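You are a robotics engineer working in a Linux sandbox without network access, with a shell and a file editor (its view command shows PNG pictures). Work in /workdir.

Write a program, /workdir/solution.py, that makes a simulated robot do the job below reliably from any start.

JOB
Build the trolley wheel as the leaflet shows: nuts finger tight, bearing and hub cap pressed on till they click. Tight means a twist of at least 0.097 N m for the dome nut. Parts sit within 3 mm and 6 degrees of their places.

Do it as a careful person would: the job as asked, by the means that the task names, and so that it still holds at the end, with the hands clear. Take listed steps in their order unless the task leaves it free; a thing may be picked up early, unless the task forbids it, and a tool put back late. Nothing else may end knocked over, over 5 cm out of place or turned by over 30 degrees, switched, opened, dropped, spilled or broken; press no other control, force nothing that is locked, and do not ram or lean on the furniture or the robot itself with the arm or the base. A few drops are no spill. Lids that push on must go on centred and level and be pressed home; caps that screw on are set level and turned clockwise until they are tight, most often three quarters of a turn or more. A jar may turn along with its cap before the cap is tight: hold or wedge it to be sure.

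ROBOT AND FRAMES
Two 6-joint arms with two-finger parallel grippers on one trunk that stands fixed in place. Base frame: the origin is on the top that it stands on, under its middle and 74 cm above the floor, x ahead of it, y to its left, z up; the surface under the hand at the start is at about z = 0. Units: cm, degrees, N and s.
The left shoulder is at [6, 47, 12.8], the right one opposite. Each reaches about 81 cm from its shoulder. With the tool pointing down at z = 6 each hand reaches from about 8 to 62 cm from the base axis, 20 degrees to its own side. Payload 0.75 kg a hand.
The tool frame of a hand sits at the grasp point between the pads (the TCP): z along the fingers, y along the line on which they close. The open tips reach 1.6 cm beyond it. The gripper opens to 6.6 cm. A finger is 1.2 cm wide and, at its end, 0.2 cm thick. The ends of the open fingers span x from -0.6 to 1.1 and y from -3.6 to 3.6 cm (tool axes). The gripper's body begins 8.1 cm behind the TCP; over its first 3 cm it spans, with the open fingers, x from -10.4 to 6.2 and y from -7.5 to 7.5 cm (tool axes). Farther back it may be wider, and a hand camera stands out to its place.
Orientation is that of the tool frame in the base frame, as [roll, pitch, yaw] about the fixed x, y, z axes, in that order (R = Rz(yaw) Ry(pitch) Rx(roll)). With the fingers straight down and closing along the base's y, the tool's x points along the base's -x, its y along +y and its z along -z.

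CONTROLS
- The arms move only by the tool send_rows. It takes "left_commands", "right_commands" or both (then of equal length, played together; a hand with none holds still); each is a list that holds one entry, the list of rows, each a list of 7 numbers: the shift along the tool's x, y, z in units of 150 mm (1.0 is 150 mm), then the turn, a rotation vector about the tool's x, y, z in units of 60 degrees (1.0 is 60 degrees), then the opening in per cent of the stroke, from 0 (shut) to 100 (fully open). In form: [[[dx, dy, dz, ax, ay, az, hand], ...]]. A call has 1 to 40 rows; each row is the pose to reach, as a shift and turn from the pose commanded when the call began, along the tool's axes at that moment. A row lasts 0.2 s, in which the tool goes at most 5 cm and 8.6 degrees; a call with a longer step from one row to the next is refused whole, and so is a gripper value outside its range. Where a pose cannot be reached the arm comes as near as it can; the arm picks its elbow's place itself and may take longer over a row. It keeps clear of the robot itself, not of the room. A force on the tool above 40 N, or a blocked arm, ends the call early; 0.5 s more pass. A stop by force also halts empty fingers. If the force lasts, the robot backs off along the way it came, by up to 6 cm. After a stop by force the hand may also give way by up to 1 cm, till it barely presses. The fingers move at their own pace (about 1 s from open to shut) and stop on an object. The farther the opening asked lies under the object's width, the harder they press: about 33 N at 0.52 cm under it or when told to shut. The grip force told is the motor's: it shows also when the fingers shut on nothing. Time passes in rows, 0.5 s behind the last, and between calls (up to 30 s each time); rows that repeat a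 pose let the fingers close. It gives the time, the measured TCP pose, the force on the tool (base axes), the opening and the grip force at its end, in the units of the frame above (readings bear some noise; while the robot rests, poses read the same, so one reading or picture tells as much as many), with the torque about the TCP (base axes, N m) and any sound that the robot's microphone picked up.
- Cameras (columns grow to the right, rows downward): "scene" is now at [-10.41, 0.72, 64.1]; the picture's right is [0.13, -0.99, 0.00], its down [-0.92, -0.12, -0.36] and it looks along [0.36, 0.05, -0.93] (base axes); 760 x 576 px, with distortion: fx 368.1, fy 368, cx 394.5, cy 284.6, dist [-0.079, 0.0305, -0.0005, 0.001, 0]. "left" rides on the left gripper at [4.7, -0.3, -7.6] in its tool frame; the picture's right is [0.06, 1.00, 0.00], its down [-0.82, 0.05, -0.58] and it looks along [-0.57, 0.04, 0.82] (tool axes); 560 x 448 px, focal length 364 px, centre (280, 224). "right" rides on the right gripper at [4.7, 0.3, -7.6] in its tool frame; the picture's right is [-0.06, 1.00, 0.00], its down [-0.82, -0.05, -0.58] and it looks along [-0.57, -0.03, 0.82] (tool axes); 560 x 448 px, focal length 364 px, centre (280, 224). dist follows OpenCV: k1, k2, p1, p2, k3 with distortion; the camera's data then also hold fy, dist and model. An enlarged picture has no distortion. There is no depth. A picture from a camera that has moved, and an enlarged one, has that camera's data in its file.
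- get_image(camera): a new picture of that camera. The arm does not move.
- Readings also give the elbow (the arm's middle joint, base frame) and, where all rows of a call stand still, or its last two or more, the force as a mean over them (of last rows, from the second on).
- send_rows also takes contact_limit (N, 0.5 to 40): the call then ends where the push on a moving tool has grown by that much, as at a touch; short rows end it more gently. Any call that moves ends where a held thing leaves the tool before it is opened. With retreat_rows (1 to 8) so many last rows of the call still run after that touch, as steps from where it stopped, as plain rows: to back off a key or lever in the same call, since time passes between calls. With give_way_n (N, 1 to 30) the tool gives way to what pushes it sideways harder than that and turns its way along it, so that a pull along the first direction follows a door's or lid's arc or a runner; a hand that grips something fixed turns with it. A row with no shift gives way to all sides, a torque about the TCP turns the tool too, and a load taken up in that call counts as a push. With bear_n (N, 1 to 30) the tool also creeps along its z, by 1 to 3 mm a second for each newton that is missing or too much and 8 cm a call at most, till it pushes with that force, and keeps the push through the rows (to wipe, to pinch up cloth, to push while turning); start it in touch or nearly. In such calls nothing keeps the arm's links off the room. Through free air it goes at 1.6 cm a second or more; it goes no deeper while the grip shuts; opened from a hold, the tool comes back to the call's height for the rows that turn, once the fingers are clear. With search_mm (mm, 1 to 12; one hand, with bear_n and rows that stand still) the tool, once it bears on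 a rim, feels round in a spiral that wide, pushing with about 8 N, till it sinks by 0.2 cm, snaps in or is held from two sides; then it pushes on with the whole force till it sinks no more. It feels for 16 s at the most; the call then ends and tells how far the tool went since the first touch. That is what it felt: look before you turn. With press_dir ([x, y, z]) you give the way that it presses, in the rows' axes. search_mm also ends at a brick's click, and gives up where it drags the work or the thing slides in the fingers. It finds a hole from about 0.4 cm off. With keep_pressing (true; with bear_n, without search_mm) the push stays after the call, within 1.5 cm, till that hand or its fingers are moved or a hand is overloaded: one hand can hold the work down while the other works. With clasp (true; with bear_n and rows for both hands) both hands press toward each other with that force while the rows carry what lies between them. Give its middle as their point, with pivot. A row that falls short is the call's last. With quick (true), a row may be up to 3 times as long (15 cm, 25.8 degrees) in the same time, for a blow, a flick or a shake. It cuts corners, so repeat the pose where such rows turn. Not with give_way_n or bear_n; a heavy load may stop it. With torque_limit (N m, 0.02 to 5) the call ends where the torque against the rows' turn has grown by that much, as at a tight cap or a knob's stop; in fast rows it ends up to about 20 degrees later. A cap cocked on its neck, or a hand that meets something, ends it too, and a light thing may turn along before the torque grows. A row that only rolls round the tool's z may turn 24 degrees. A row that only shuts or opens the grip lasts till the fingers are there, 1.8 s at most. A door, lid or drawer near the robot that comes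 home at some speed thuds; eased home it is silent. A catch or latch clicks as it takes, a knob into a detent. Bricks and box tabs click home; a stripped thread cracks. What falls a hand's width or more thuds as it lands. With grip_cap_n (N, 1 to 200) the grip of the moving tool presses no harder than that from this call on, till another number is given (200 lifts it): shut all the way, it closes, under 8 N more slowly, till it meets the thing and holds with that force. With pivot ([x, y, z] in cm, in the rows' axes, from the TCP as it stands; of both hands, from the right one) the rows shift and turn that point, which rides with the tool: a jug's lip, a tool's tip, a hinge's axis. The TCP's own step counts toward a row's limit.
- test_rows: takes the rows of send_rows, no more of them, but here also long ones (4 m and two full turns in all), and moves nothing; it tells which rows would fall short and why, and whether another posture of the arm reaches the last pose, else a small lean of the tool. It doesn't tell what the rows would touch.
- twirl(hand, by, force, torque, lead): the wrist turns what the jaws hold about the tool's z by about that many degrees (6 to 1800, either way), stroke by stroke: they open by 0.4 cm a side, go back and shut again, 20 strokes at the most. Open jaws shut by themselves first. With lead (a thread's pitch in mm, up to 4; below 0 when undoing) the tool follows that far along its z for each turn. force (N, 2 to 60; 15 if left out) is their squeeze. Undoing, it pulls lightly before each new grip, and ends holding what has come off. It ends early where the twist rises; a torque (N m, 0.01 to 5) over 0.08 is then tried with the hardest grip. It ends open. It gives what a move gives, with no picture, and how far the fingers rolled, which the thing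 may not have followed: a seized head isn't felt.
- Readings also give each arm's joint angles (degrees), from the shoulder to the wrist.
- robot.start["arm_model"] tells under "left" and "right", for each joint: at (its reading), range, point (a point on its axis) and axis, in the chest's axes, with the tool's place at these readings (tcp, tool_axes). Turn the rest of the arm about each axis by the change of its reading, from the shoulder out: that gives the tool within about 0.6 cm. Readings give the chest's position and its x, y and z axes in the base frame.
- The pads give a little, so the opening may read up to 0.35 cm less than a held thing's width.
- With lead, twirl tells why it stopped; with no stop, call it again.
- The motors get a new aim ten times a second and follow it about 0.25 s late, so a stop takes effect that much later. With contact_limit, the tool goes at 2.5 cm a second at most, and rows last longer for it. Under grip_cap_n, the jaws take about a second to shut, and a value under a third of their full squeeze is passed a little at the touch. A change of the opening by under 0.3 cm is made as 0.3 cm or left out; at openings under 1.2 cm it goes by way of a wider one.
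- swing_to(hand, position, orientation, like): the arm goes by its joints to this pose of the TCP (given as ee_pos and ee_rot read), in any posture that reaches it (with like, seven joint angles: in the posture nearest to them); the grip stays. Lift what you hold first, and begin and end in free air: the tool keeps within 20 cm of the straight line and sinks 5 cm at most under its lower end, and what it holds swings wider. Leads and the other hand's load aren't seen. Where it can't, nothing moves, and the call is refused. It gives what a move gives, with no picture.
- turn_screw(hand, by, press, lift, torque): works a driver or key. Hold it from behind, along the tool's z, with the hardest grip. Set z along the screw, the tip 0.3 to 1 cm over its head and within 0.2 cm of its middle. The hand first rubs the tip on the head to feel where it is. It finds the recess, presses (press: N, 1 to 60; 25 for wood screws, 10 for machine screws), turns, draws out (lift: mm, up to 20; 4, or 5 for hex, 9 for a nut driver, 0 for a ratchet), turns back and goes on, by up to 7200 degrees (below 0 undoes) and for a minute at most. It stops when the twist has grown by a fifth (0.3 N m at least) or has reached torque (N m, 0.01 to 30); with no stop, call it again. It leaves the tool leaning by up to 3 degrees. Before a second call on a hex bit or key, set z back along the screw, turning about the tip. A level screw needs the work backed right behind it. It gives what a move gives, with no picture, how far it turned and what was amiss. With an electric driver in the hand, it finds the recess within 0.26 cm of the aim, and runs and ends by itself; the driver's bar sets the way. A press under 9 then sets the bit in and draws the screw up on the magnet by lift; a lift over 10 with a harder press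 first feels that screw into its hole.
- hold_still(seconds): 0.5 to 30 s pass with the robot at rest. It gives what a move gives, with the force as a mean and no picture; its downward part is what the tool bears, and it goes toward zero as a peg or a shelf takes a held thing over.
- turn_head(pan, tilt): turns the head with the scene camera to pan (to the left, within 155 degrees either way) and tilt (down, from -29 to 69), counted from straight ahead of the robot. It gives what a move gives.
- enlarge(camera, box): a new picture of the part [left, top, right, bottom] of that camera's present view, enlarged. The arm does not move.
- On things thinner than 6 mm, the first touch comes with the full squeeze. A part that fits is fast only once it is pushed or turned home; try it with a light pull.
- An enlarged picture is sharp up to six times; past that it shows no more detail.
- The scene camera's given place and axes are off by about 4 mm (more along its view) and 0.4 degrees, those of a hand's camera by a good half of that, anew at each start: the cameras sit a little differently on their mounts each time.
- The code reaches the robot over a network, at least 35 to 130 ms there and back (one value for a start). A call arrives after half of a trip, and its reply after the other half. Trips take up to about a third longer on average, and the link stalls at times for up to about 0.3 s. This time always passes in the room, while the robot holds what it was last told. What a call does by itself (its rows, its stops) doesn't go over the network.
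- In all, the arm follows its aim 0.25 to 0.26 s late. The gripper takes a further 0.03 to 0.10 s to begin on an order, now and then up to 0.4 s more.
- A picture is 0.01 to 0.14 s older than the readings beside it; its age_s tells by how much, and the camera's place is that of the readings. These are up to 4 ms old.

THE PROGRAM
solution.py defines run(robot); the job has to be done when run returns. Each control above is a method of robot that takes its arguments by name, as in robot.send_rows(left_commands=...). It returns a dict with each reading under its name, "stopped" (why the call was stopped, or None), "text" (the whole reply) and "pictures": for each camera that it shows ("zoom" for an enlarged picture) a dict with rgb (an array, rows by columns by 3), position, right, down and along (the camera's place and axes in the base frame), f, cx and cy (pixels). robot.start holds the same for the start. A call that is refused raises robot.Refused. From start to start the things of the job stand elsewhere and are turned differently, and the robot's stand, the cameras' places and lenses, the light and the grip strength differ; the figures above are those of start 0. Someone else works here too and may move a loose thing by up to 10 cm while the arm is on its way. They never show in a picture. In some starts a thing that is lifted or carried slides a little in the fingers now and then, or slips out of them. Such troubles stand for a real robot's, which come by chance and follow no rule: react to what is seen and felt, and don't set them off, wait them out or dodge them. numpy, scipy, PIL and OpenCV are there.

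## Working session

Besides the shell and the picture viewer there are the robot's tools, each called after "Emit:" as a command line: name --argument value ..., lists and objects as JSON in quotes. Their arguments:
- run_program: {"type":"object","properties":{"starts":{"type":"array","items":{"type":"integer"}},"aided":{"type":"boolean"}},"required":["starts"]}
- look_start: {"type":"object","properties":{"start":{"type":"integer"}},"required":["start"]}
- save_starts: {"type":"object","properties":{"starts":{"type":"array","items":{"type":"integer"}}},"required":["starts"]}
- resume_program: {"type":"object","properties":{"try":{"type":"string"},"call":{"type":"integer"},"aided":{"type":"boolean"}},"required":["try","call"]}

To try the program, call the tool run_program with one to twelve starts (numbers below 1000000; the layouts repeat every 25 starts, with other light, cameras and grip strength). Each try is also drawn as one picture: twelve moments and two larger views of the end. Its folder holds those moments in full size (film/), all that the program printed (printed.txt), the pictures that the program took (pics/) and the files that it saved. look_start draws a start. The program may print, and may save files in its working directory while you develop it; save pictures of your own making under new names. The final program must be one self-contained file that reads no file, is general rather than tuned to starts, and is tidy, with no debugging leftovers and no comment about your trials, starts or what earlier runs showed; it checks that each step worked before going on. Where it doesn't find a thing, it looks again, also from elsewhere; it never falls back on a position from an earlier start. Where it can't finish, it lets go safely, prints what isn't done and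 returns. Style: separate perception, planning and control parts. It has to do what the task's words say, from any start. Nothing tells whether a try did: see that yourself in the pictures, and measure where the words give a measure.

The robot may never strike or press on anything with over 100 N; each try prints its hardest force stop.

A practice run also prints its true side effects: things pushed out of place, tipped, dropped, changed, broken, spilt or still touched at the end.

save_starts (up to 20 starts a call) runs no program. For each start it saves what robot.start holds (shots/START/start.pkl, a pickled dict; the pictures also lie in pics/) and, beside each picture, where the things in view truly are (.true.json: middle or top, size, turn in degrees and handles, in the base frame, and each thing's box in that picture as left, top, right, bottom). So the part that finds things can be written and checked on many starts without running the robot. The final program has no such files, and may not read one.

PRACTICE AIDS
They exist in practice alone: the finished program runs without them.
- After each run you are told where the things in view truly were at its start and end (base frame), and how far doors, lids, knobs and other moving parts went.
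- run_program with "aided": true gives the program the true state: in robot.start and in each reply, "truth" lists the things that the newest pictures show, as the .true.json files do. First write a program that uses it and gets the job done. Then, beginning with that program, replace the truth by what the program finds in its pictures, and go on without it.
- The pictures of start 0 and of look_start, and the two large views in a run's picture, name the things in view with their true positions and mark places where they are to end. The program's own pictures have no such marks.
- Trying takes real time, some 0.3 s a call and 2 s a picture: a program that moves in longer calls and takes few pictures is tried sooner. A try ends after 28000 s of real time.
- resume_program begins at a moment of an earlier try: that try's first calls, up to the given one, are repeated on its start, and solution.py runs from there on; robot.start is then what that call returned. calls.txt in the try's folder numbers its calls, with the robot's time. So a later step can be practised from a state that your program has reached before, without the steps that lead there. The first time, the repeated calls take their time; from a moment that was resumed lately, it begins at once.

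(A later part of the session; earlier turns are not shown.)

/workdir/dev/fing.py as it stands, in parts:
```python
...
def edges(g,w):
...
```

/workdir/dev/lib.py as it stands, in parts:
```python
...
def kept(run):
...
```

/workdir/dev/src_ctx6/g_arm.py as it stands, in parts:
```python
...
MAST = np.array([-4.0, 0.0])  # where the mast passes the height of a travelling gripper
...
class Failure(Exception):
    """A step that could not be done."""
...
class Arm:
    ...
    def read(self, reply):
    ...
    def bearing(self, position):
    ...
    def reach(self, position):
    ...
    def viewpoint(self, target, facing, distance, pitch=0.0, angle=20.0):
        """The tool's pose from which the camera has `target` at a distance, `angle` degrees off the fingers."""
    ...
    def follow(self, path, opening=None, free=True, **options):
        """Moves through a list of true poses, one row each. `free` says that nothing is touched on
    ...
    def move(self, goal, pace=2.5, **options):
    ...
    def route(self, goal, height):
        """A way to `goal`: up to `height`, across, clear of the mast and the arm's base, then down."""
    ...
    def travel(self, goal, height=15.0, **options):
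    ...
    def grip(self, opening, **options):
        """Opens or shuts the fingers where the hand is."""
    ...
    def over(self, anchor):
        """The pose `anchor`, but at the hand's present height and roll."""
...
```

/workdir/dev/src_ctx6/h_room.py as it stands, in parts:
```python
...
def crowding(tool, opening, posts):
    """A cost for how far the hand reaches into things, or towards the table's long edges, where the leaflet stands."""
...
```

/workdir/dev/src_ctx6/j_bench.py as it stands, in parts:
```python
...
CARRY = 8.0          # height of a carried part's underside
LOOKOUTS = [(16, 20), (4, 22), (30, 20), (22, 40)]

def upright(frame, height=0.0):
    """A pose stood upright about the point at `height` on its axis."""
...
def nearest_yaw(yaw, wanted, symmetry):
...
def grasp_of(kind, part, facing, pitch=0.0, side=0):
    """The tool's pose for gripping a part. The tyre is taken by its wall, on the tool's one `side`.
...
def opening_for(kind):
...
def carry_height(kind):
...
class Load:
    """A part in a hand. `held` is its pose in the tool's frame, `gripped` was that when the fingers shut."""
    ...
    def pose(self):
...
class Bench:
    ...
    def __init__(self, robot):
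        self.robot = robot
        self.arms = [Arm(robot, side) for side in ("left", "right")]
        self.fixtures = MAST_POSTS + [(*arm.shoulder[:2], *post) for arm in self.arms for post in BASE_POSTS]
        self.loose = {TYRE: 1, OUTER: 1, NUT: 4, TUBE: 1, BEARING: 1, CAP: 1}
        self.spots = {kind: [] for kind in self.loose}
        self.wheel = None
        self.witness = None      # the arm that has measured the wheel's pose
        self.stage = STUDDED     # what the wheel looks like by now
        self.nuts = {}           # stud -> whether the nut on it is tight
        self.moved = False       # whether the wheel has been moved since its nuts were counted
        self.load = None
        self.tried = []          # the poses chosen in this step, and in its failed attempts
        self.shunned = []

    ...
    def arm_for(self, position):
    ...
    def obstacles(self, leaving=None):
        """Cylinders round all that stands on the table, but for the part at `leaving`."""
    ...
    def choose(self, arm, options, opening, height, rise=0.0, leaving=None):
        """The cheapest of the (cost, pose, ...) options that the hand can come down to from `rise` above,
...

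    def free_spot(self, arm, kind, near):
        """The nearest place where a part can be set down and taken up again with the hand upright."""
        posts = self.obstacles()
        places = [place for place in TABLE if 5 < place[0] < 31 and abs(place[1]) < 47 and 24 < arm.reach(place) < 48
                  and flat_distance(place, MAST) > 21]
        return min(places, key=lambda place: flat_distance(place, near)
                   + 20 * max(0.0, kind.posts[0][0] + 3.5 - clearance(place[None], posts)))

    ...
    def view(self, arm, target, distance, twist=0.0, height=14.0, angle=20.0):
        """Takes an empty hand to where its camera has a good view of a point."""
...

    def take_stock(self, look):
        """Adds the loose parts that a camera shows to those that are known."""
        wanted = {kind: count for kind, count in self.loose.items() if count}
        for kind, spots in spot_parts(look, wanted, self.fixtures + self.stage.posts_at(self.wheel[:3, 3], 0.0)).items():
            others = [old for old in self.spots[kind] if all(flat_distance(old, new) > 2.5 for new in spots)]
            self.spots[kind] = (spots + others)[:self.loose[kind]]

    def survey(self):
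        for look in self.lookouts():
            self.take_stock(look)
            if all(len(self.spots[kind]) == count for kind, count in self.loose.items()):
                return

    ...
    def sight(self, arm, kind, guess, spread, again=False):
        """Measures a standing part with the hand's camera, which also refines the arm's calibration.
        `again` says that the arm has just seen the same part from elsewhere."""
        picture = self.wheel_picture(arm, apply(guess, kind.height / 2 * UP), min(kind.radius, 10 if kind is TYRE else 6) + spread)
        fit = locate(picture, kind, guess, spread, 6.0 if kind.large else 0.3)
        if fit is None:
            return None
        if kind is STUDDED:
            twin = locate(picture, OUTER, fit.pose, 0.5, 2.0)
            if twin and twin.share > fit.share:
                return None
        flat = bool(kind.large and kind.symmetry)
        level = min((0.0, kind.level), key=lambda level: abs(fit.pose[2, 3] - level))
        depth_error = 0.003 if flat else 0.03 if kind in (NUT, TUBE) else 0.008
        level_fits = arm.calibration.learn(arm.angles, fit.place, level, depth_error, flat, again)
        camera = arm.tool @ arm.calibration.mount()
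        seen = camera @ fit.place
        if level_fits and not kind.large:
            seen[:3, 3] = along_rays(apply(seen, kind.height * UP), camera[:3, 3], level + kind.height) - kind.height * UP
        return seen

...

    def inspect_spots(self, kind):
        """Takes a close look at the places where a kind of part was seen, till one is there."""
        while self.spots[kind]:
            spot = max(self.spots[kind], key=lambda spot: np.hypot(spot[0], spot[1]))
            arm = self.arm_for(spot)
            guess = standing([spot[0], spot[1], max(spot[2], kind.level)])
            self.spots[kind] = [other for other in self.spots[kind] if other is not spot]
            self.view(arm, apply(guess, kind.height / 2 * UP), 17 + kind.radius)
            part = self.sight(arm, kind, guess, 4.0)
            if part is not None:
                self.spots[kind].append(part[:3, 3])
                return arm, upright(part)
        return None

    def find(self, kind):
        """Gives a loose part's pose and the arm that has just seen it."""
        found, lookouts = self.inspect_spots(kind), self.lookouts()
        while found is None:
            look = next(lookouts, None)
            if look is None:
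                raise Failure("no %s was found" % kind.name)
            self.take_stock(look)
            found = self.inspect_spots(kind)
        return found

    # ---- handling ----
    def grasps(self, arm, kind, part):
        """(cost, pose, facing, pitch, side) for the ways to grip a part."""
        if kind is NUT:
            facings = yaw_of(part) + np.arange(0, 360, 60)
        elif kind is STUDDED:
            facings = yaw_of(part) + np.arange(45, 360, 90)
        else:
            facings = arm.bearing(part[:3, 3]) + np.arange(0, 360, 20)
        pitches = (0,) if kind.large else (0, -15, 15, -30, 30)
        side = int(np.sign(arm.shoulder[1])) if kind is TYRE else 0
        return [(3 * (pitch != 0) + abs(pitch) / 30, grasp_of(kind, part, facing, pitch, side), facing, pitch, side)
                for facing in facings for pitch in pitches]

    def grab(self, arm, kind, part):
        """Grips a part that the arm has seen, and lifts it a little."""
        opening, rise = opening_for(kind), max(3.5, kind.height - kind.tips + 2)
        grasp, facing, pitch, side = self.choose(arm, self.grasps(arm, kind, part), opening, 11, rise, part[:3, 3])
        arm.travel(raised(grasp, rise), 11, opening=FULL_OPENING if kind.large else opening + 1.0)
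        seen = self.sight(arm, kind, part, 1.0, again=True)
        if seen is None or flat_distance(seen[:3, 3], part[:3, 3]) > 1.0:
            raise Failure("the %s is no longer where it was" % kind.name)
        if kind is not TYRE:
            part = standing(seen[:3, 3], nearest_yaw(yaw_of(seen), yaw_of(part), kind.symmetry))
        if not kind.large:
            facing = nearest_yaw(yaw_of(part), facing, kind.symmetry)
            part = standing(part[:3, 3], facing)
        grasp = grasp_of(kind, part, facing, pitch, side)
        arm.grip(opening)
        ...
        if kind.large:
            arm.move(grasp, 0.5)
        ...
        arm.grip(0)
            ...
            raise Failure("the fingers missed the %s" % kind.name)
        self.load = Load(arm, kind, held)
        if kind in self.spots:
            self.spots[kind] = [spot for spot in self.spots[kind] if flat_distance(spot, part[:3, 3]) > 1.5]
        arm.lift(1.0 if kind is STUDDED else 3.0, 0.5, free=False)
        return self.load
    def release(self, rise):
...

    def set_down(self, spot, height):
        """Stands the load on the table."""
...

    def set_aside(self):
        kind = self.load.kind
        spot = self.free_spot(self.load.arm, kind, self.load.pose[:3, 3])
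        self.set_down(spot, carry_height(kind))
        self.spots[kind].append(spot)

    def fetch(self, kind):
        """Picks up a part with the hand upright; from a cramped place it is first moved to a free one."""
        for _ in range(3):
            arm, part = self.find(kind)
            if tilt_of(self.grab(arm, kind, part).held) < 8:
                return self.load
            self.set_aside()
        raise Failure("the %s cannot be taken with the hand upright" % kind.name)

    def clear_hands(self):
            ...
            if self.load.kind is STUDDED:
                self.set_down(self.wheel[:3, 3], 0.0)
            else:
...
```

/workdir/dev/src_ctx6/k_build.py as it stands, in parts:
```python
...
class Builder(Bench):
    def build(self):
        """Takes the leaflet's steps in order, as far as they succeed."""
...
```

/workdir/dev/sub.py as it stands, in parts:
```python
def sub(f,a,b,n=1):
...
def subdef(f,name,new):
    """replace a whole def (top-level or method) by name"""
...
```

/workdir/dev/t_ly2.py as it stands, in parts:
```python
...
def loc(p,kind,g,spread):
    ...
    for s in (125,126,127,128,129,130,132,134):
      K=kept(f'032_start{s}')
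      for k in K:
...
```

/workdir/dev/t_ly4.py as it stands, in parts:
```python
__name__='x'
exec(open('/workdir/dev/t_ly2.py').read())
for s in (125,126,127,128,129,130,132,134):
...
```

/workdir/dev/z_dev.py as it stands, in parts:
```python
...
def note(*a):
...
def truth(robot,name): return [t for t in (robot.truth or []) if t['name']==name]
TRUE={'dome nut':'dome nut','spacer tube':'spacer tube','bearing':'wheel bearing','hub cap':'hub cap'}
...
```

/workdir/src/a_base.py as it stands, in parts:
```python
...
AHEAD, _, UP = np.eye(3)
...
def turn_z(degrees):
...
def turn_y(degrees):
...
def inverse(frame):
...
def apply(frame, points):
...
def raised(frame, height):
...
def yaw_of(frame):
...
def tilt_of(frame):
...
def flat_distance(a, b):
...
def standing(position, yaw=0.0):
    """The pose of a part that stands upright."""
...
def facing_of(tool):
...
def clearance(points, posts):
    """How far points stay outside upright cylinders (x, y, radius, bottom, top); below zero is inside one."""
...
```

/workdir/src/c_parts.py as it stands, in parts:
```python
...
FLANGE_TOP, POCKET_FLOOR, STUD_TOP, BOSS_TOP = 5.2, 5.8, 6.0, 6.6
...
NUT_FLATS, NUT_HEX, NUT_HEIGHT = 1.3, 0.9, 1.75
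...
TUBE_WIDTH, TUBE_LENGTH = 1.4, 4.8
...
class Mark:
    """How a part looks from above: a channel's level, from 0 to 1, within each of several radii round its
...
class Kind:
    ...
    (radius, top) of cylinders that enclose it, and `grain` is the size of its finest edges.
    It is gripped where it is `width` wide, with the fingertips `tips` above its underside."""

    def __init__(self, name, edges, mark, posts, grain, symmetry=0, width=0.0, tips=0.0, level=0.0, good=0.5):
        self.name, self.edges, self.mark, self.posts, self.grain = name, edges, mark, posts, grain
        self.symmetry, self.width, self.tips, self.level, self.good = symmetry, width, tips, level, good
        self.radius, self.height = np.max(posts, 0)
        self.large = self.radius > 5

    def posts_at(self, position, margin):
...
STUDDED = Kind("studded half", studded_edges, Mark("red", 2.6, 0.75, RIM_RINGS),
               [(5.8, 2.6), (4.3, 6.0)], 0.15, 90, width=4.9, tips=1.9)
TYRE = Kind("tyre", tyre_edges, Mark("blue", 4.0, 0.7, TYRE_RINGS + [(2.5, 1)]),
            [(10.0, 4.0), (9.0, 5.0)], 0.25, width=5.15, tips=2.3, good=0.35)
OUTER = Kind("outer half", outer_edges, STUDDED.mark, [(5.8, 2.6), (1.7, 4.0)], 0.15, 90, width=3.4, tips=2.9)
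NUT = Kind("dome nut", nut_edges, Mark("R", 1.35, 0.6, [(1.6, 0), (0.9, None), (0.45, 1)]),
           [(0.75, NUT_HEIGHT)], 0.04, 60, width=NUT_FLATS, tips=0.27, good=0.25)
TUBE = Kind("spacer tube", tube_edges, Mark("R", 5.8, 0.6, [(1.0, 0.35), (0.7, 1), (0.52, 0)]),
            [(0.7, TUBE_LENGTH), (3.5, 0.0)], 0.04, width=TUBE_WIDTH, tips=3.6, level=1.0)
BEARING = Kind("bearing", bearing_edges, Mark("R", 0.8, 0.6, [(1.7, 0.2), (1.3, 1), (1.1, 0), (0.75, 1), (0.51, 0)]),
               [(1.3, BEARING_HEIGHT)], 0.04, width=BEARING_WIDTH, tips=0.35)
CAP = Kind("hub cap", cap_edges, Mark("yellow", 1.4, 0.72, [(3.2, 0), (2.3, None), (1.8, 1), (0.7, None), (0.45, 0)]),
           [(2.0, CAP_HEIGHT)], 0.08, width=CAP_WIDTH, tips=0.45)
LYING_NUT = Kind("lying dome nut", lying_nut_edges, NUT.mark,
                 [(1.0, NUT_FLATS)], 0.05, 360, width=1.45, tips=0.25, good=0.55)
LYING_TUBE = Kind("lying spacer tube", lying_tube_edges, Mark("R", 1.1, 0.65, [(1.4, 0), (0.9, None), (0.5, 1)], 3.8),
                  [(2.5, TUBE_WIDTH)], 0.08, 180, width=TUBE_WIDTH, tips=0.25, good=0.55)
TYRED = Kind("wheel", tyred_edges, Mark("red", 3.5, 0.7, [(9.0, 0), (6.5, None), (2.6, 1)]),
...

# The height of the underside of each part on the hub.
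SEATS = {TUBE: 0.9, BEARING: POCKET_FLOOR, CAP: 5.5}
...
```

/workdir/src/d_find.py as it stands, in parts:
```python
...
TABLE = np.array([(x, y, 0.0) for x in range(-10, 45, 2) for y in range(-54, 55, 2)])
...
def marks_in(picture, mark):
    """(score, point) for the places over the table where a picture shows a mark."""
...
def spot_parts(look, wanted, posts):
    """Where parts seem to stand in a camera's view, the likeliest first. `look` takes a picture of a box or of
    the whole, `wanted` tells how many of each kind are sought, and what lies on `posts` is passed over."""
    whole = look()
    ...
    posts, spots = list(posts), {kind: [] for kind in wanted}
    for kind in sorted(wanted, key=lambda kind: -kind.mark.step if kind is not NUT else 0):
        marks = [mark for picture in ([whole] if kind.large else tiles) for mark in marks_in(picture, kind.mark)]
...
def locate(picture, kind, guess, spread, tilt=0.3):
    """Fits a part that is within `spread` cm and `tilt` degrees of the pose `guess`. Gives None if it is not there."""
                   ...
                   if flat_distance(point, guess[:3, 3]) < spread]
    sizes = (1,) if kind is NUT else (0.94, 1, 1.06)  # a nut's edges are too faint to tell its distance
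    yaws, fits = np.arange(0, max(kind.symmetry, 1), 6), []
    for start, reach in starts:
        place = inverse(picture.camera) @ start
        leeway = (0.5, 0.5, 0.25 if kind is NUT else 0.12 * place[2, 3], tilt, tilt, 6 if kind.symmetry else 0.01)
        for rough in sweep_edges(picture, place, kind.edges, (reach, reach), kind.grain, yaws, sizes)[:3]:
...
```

```bash
cd /workdir; cat > /tmp/e.py <<'E'
exec(open('/workdir/dev/sub.py').read())
sub('c_parts.py','''    It is gripped where it is `width` wide, with the fingertips `tips` above its underside."""

    def __init__(self, name, edges, mark, posts, grain, symmetry=0, width=0.0, tips=0.0, level=0.0, good=0.5):
        self.name, self.edges, self.mark, self.posts, self.grain = name, edges, mark, posts, grain
        self.symmetry, self.width, self.tips, self.level, self.good = symmetry, width, tips, level, good
        self.radius, self.height = np.max(posts, 0)
        self.large = self.radius > 5
''','''    It is gripped where it is `width` wide, with the fingertips `tips` above its underside. A fit has to
    find the share `good` of its edges. A part that has fallen over is a kind of its own, `fallen` from another."""

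    def __init__(self, name, edges, mark, posts, grain, symmetry=0, width=0.0, tips=0.0, level=0.0, good=0.5,
                 fallen=None):
        self.name, self.edges, self.mark, self.posts, self.grain = name, edges, mark, posts, grain
        self.symmetry, self.width, self.tips, self.level, self.good = symmetry, width, tips, level, good
        self.radius, self.height = np.max(posts, 0)
        self.large, self.lies, self.stood_up = self.radius > 5, fallen is not None, fallen or self
''')
sub('c_parts.py','''0.05, 360, width=1.45, tips=0.25, good=0.55)''','''0.05, 360, width=NUT_FLATS, tips=0.2, fallen=NUT)''')
sub('c_parts.py','''Mark("R", 1.1, 0.65, [''','''Mark("R", 1.1, 0.72, [''')
sub('c_parts.py','''0.08, 180, width=TUBE_WIDTH, tips=0.25, good=0.55)''','''0.08, 180, width=TUBE_WIDTH, tips=0.2, fallen=TUBE)''')
sub('c_parts.py','''# The height of the underside of each''','''# The kinds that a loose part may turn out to be, in the order in which to try them.
SHAPES = {NUT: (LYING_NUT, NUT), TUBE: (TUBE, LYING_TUBE)}
# Kinds that pass for another, unless they fit clearly better than it.
LOOKALIKES = {STUDDED: (OUTER, 0.0), LYING_NUT: (NUT, 0.12)}
# The height of the underside of each''')
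sub('d_find.py','''    the whole, `wanted` tells how many of each kind are sought, and what lies on `posts` is passed over."""''',
'''    the whole, `wanted` tells how many of each kind are sought, and what lies on `posts` or on a part of an
    earlier kind is passed over."""''')
sub('d_find.py','''    for kind in sorted(wanted, key=lambda kind: -kind.mark.step if kind is not NUT else 0):''','''    for kind in wanted:''')
sub('d_find.py','''    sizes = (1,) if kind is NUT else (0.94, 1, 1.06)  # a nut's edges are too faint to tell its distance
''','''    faint = kind is NUT or kind.lies  # their edges do not tell their distance
    sizes = (1,) if faint else (0.94, 1, 1.06)
''')
sub('d_find.py','''0.25 if kind is NUT else 0.12''','''0.25 if faint else 0.12''')
sub('j_bench.py','''{TYRE: 1, OUTER: 1, NUT: 4, TUBE: 1, BEARING: 1, CAP: 1}''','''{TYRE: 1, OUTER: 1, CAP: 1, BEARING: 1, TUBE: 1, NUT: 4}''')
sub('j_bench.py','''LOOKOUTS =''','''RIGHTING = 38        # the pitch at which to grip a lying part, so that the hand clears the table once it stands
LOOKOUTS =''')
subdef('j_bench.py','free_spot','''    def free_spots(self, arm, kind, near):
        """(cost, place) for the nearest places where a part can be set down with room round it."""
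        posts = self.obstacles()
        places = [place for place in TABLE if 5 < place[0] < 31 and abs(place[1]) < 47 and 24 < arm.reach(place) < 48
                  and flat_distance(place, MAST) > 21]
        costs = [flat_distance(place, near) / 10 + 2 * max(0.0, kind.posts[0][0] + 3.5 - clearance(place[None], posts))
                 for place in places]
        return [(costs[k], places[k]) for k in np.argsort(costs)[:60]]
''')
subdef('j_bench.py','take_stock','''    def take_stock(self, look, sought=None):
        """Adds the loose parts that a camera shows to those that are known. A tube that is sought may be lying."""
        wanted = {kind: count for kind, count in {**self.loose, LYING_TUBE: 2 * (sought is TUBE)}.items() if count}
        for kind, spots in spot_parts(look, wanted, self.fixtures + self.stage.posts_at(self.wheel[:3, 3], 0.0)).items():
            others = [old for old in self.spots[kind.stood_up] if all(flat_distance(old, new) > 2.5 for new in spots)]
            self.spots[kind.stood_up] = (spots + others)[:self.loose.get(kind)]
''')
sub('j_bench.py','''        if kind is STUDDED:
            twin = locate(picture, OUTER, fit.pose, 0.5, 2.0)
            if twin and twin.share > fit.share:
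                return None
''','''        if kind in LOOKALIKES:
            other, margin = LOOKALIKES[kind]
            rival = locate(picture, other, fit.pose, 0.8, 2.0 if kind.large else 0.3)
            if rival and rival.share + margin > fit.share:
                return None
''')
sub('j_bench.py','''0.03 if kind in (NUT, TUBE) else''','''0.03 if kind.stood_up in (NUT, TUBE) else''')
subdef('j_bench.py','inspect_spots','''    def inspect_spots(self, kind):
        """Takes a close look at the places where a kind of part was seen, till one is there."""
        while self.spots[kind]:
            spot = max(self.spots[kind], key=lambda spot: np.hypot(spot[0], spot[1]))
            arm = self.arm_for(spot)
            self.spots[kind] = [other for other in self.spots[kind] if other is not spot]
            try:
                self.view(arm, np.r_[spot[:2], max(spot[2], kind.level) + kind.height / 2], 17 + kind.radius)
            except Failure:
                continue
            for shape in SHAPES.get(kind, [kind]):
                part = self.sight(arm, shape, standing(np.r_[spot[:2], max(spot[2], shape.level)]), 4.0)
                if part is not None:
                    self.spots[kind] = ([part[:3, 3]] + self.spots[kind])[:self.loose[kind]]
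                    return arm, shape, upright(part)
        return None
''')
sub('j_bench.py','''        """Gives a loose part's pose and the arm that has just seen it."""''','''        """Gives the arm that has just seen a loose part, the kind as which it stands or lies there, and its pose."""''')
sub('j_bench.py','''            self.take_stock(look)
            found =''','''            self.take_stock(look, kind)
            found =''')
subdef('j_bench.py','grasps','''    def grasps(self, arm, kind, part):
        """(cost, pose, facing, pitch, side) for the ways to grip a part."""
        if kind is NUT or kind.lies:
            facings = yaw_of(part) + np.arange(0, 360, 180 if kind.lies else 60)
        elif kind is STUDDED:
            facings = yaw_of(part) + np.arange(45, 360, 90)
        else:
            facings = arm.bearing(part[:3, 3]) + np.arange(0, 360, 20)
        ways = [(3 * (pitch != 0) + abs(pitch) / 30, facing, pitch)
                for facing in facings for pitch in ((0,) if kind.large else (0, -15, 15, -30, 30))]
        if kind.lies:
            ways += [(-3, yaw_of(part) + turned, RIGHTING) for turned in range(0, 360, kind.symmetry)]
        side = int(np.sign(arm.shoulder[1])) if kind is TYRE else 0
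        return [(cost, grasp_of(kind, part, facing, pitch, side), facing, pitch, side) for cost, facing, pitch in ways]
''')
sub('j_bench.py','''        if kind is not TYRE:
            part = standing(seen[:3, 3], nearest_yaw(yaw_of(seen), yaw_of(part), kind.symmetry))
        if not kind.large:
            facing = nearest_yaw(yaw_of(part), facing, kind.symmetry)
            part = standing(part[:3, 3], facing)
''','''        if kind is not TYRE:
            yaw = nearest_yaw(yaw_of(seen), yaw_of(part), kind.symmetry)
            facing += yaw - yaw_of(part)
            part = standing(seen[:3, 3], yaw if kind.large or kind is LYING_NUT else facing)
''')
sub('j_bench.py','''        self.load = Load(arm, kind, held)
        if kind in self.spots:
            self.spots[kind] = [spot for spot in self.spots[kind] if flat_distance(spot, part[:3, 3]) > 1.5]
''','''        if pitch == RIGHTING:
            kind, held = kind.stood_up, held @ pose([-kind.stood_up.height / 2, 0, kind.height / 2], turn_y(90))
        self.load = Load(arm, kind, held)
        if kind is not STUDDED:
            self.spots[kind.stood_up] = [spot for spot in self.spots[kind.stood_up] if flat_distance(spot, part[:3, 3]) > 1.5]
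''')
subdef('j_bench.py','set_down','''    def set_down(self, part, height):
        """Carries the load at a height to the pose `part` on the table, and lets go."""
        load = self.load
        load.arm.travel(raised(part, 1.0) @ inverse(load.held), height)
        load.arm.move(raised(part, -0.1) @ inverse(load.held), 0.3, free=False)
        self.release(load.kind.height - load.kind.tips + 2)
''')
subdef('j_bench.py','set_aside','''    def set_aside(self):
        """Sets the load down at a free place; a lying one so that it can be stood up from there. The hand
        goes across the arm's direction for a steep pitch, which would else straighten the wrist."""
        arm, kind, tool = self.load.arm, self.load.kind, inverse(self.load.held)
        twists = (-120, -90, -60, 60, 90, 120) if kind.lies or tilt_of(tool) > RIGHTING else range(-60, 61, 30)
        posts, options = self.obstacles(), []
        for cost, spot in self.free_spots(arm, kind, self.load.pose[:3, 3]):
            for twist in twists:
                part = standing(spot, arm.bearing(spot) + twist - facing_of(tool))
                next_grip = kind.lies * crowding(grasp_of(kind, part, yaw_of(part), RIGHTING), opening_for(kind), posts)
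                options.append((cost + next_grip, part @ tool, part))
        _, part = self.choose(arm, options, 0, carry_height(kind), 1.0)
        self.set_down(part, carry_height(kind))
        self.spots[kind.stood_up].append(part[:3, 3])
''')
subdef('j_bench.py','fetch','''    def fetch(self, kind):
        """Picks up a part with the hand upright. One that lies, or is in a cramped place, is first stood at a free one."""
        for _ in range(8):
            load = self.grab(*self.find(kind))
            if load.kind is kind and tilt_of(load.held) < 8:
                return load
            self.set_aside()
        raise Failure("the %s cannot be taken with the hand upright" % kind.name)
''')
sub('j_bench.py','''self.set_down(self.wheel[:3, 3], 0.0)''','''self.set_down(self.wheel, 0.0)''')
sub('k_build.py','''self.set_down(self.wheel[:3, 3], 0.0)''','''self.set_down(self.wheel, 0.0)''')
E
python3 /tmp/e.py; grep -n "self.wheel = " src/*.py | cut -c1-170; cat dev/z_dev.py dev/xa.py
```

```text
src/j_bench.py:55:        self.wheel = None
src/j_bench.py:186:                self.wheel = standing(point * [1, 1, 0], yaw_of(self.wheel))
src/j_bench.py:192:        self.wheel = standing(upright(seen, self.stage.mark.height)[:3, 3], nearest_yaw(yaw_of(seen), yaw_of(self.wheel), 90))
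src/j_bench.py:206:                self.wheel = standing(spot, yaw)
src/k_build.py:77:            self.wheel = pose(shift) @ self.wheel
src/k_build.py:204:        self.wheel = upright(fit.pose, STUD_TOP)
import pickle,time,traceback,base64,zlib,copy
np.set_printoptions(precision=2,suppress=True,linewidth=200)
_LOG=[None,None,0]
def note(*a):
    if _LOG[0]: print(f'[{_LOG[2]}]',*[round(float(x),2) if isinstance(x,(float,np.floating)) else x for x in a],file=_LOG[0],flush=True)
_KEEP=[]; _CK={}; _B=[None]
def keep(**k):
    if 'picture' in k:
        p=k.pop('picture'); k['pic']=dict(rgb=p.rgb.astype('u1'),focal=p.focal,centre=p.centre,camera=p.camera.copy(),dist=p.dist,hidden=np.packbits(p.hidden>0))
    k['call']=_LOG[2]; _KEEP.append(k)
def _kinds(): return {k:v for k,v in globals().items() if isinstance(v,Kind)}
def _enc(x,b):
    if isinstance(x,Kind): return ('K',[k for k,v in _kinds().items() if v is x][0])
    if isinstance(x,Arm): return ('A',x.side)
    if isinstance(x,Load): return ('L',_enc(vars(x),b))
    if isinstance(x,dict): return {_enc(k,b):_enc(v,b) for k,v in x.items()}
    if isinstance(x,list): return [_enc(v,b) for v in x]
    return copy.deepcopy(x)
def _dec(x,b):
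    if isinstance(x,tuple) and len(x)==2 and isinstance(x[0],str) and x[0]=='K': return _kinds()[x[1]]
    if isinstance(x,tuple) and len(x)==2 and isinstance(x[0],str) and x[0]=='A': return b.arms[x[1]=='right']
    if isinstance(x,tuple) and len(x)==2 and isinstance(x[0],str) and x[0]=='L': return Load(**_dec(x[1],b))
    if isinstance(x,dict): return {_dec(k,b):_dec(v,b) for k,v in x.items()}
    if isinstance(x,list): return [_dec(v,b) for v in x]
    return x
def _snap():
    b=_B[0]
    if b is None or not hasattr(b,'shunned'): return
    _CK[_LOG[2]]=dict(b=_enc({k:v for k,v in vars(b).items() if k not in('robot','arms')},b),
        arms=[(_enc({k:v for k,v in vars(a).items() if k not in('robot','chain','lens','calibration','reply')},b),_enc({k:v for k,v in vars(a.calibration).items() if k!='chain'},b)) for a in b.arms])
_init=Builder.__init__
def _init2(s,r): _B[0]=s; _init(s,r)
Builder.__init__=_init2
def resumed(robot):
    st,ck,call=pickle.loads(zlib.decompress(base64.b64decode(CHECKPOINT))); now=robot.start
    for p in st['pictures'].values(): p['rgb']=np.zeros(p['rgb'],'u1')
    robot.start=st; b=Builder(robot); vars(b).update(_dec(ck['b'],b)); _LOG[2]=call
    for a,(x,c) in zip(b.arms,ck['arms']): vars(a).update(_dec(x,b)); vars(a.calibration).update(c)
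    r=robot.hold_still(seconds=.5)
    for a in b.arms: a.read(r)
    return b
class Spy:
    def __init__(s,r): s._r=r; s.start=r.start; s.Refused=r.Refused; s.truth=r.start.get('truth')
    def __getattr__(s,n):
        f=getattr(s._r,n)
        def g(**k):
            _snap()
            try: r=f(**k)
            except s.Refused as e: note('REFUSED',n,e); raise
            _LOG[2]+=1
            if r.get('truth'): s.truth=r['truth']
            extra=[l for l in r['text'].split('\n') if not l.startswith(('clock','left_','right_','chest','head pan','left joints','right joints','taken','every row','stops so far')) and 'times; it has' not in l]
            if extra and n!='test_rows': note('TEXT',n,{a:b for a,b in k.items() if 'commands' not in a and a not in('position','like','orientation')},extra)
            return r
        return g
def truth(robot,name): return [t for t in (robot.truth or []) if t['name']==name]
TRUE={'dome nut':'dome nut','spacer tube':'spacer tube','bearing':'wheel bearing','hub cap':'hub cap'}
def true_miss(robot,kind,spot):
    w=truth(robot,'studded rim half') or truth(robot,'outer rim half'); p=truth(robot,TRUE[kind.name])
    if not w or not p: return None
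    c=np.array(w[0]['centre'])*[1,1,0]; r=np.hypot(*spot[:2])
    goals=[c+r*direction(w[0]['yaw']+90*k) for k in range(4)]
    t=max(p,key=lambda t:t['centre'][2]); d=min((np.array(t['centre'])-g for g in goals),key=lambda d:np.hypot(*d[:2]))
    return 'true',d,t['tilt']
def true_nut(robot,anchor):
    w=truth(robot,'studded rim half'); p=truth(robot,'dome nut')
    if not w or not p: return None
    t=min(p,key=lambda t:flat_distance(t['centre'],anchor[:3,3]))
    return 'nut',t['centre'],t['tilt'],'rel',round(wrap(t['yaw']-w[0]['yaw'])),'wheel',w[0]['centre'][:2],w[0]['yaw']
def devrun(robot,f):
    _LOG[0]=open('notes.txt','w'); t=time.time(); spy=Spy(robot)
    try: f(spy)
    except Exception: note(traceback.format_exc()); print(traceback.format_exc()[-200:])
    note('real',time.time()-t,'cpu',time.process_time()); _snap()
    st=dict(spy.start); st.pop('truth',0); st['pictures']={k:dict(p,rgb=p['rgb'].shape) for k,p in st['pictures'].items()}
    pickle.dump(_KEEP,open('keep.pkl','wb')); pickle.dump((st,_CK),open('ck.pkl','wb'))
```

```bash
cd /workdir; cat > dev/x12.py <<'E'
class Dropper(Builder):
    def hover(self, arm, spot, facings, tolerance, point=None, opening=0):
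        kind=self.load and self.load.kind
        key=kind and (kind.name,self.loose[kind])
        if key in self.todo:
            self.todo.remove(key); rng=np.random.default_rng(int(abs(self.wheel[0,3]*1000))); h=carry_height(kind)
            view=arm.viewpoint(apply(self.wheel,FLANGE_TOP*UP),arm.bearing(self.wheel[:3,3]),20,angle=18); view=raised(view,max(0,h-view[2,3]))
            path=arm.route(view,h); path=[p for p in path if flat_distance(p[:3,3],self.wheel[:3,3])>13] or path[:1]
            n=max(1,int(len(path)*rng.uniform(.3,1)))
            arm.follow(path[:n])
            arm.move(arm.tool@pose(rotation=turn_z(rng.uniform(-30,30))@turn_y(rng.choice([-35,35]) if kind is NUT else 6))); arm.grip(kind.width+1.5)
            self.robot.hold_still(seconds=2)
            note('DROP',kind.name,path[n-1][:3,3])
            raise Failure('dropped on purpose')
        return Builder.hover(self,arm,spot,facings,tolerance,point,opening)
    def grab(self,arm,kind,part):
        note('GRAB',kind.name,part[:3,3],round(yaw_of(part)),[(t['centre'],t['tilt'],t['yaw']) for t in truth(self.robot,TRUE.get(kind.stood_up.name,'')) if flat_distance(t['centre'],part[:3,3])<3])
        return Builder.grab(self,arm,kind,part)
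    def set_down(self,part,height):
        note('SETDOWN',self.load.kind.name,part[:3,3],round(yaw_of(part)),round(tilt_of(self.load.held)))
        return Builder.set_down(self,part,height)
def experiment(robot):
    b=Dropper(robot); b.todo=[('dome nut',4),('dome nut',1),('spacer tube',1)]
    b.build()
E
python3 dev/t_ly2.py | cut -c1-60 | tail -14 | paste - -; python3 dev/build.py dev/x12.py
```

```text
125 spacer tube 0.55 31 [-0.93  0.43  0.12] 106 0 0.3s None	125 spacer tube 0.79 44 [-0.79  0.43  0.15] 108 0 0.3s None
126 spacer tube 0.73 41 [ 0.09 -0.14  0.27] 16 0 0.3s None	126 spacer tube 0.80 45 [ 0.08 -0.28 -0.02] 16 0 0.3s None
127 spacer tube 0.80 45 [ 0.9  -0.39  0.2 ] 49 0 0.3s None	127 spacer tube 0.73 41 [ 0.95 -0.46  0.29] 49 0 0.3s None
128 spacer tube 0.62 35 [-0.3  -0.07 -0.1 ] 0 0 0.3s None	128 spacer tube 0.62 35 [-0.36 -0.04  0.05] 1 0 0.3s None
129 spacer tube 0.59 33 [ 0.48 -0.57 -0.06] 81 0 0.3s None	129 spacer tube 0.82 46 [ 0.29 -0.54  0.09] 81 0 0.3s None
130 spacer tube 0.82 46 [0.36 0.42 0.09] 86 0 0.3s None	130 spacer tube 0.70 39 [0.34 0.14 0.32] 86 0 0.3s None
134 spacer tube 0.86 48 [-0.12 -0.17  0.05] 115 0 0.3s None	134 spacer tube 0.64 36 [-0.02 -0.2   0.12] 115 0 0.3s None
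```

```bash
cd /workdir; cat > dev/t_ly5.py <<'E'
__name__='x'
exec(open('/workdir/dev/t_ly2.py').read())
pos,neg=[],[]
for s in (125,126,127,128,129,130,132,134):
    K=kept(f'032_start{s}')
    for k in K:
        if k.get('tag')=='close' and k['t']['name']=='spacer tube' and k['t']['centre'][2]<2: pos.append((k['pic'],standing(np.array(k['t']['centre'])*[1,1,0])))
        if k.get('tag') in ('bearing','hub cap') and k['spread']>2: neg.append((k['pic'],k['guess']))
        if k.get('tag')=='tile':
            for sc,p in marks_in(k['pic'],LYING_TUBE.mark):
                T=[t for w in K if w.get('tag')=='whole' for t in w['truth'] if t['name']=='spacer tube']
                if all(flat_distance(t['centre'],p)>7 for t in T) and p[0]>0 and len(neg)<200 and np.linalg.norm(k['pic'].camera[:3,3]-p)<50: neg.append((k['pic'],standing(p*[1,1,0])))
base=lying_tube_edges
for ch,sg,r in (('log',0,.7),('R',-1,.7),('blue',1,.7),('blue',1,.67),('R',-1,.66)):
    def ed(eye):
        E=base(eye)
        for e in E[::2]: e.channel,e.sign=ch,sg; e.points=e.points-(0.7-r)*e.outward
        return E
    LYING_TUBE.edges=ed
    P=[loc(p,LYING_TUBE,g,4)[0] for p,g in pos]; N=[loc(p,LYING_TUBE,g,4)[0].share for p,g in neg[::2]]
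    print(ch,r,np.sort([f.share for f in P]),np.array([f.pose[2,3] for f in P]).mean().round(2),len(N),np.sort(N)[-8:])
E
python3 dev/t_ly5.py
```

```text
log 0.7 [0.55 0.59 0.62 0.62 0.64 0.7  0.73 0.73 0.79 0.8  0.8  0.82 0.82 0.86] 0.11 18 [0.   0.   0.   0.   0.   0.29 0.36 0.42]
R 0.7 [0.5  0.61 0.71 0.75 0.77 0.79 0.8  0.8  0.82 0.82 0.86 0.89 0.91 0.93] 0.07 18 [0.   0.   0.   0.   0.   0.   0.45 0.56]
blue 0.7 [0.59 0.59 0.61 0.61 0.66 0.68 0.7  0.71 0.73 0.75 0.8  0.88 0.93 0.95] 0.11 18 [0.   0.   0.   0.   0.   0.   0.45 0.47]
blue 0.67 [0.54 0.55 0.55 0.57 0.57 0.59 0.61 0.61 0.61 0.61 0.64 0.64 0.64 0.66] 0.07 18 [0.   0.   0.   0.   0.   0.3  0.45 0.5 ]
R 0.66 [0.54 0.57 0.61 0.64 0.64 0.66 0.66 0.7  0.7  0.71 0.71 0.73 0.75 0.77] 0.04 18 [0.   0.   0.   0.   0.   0.36 0.45 0.61]
```

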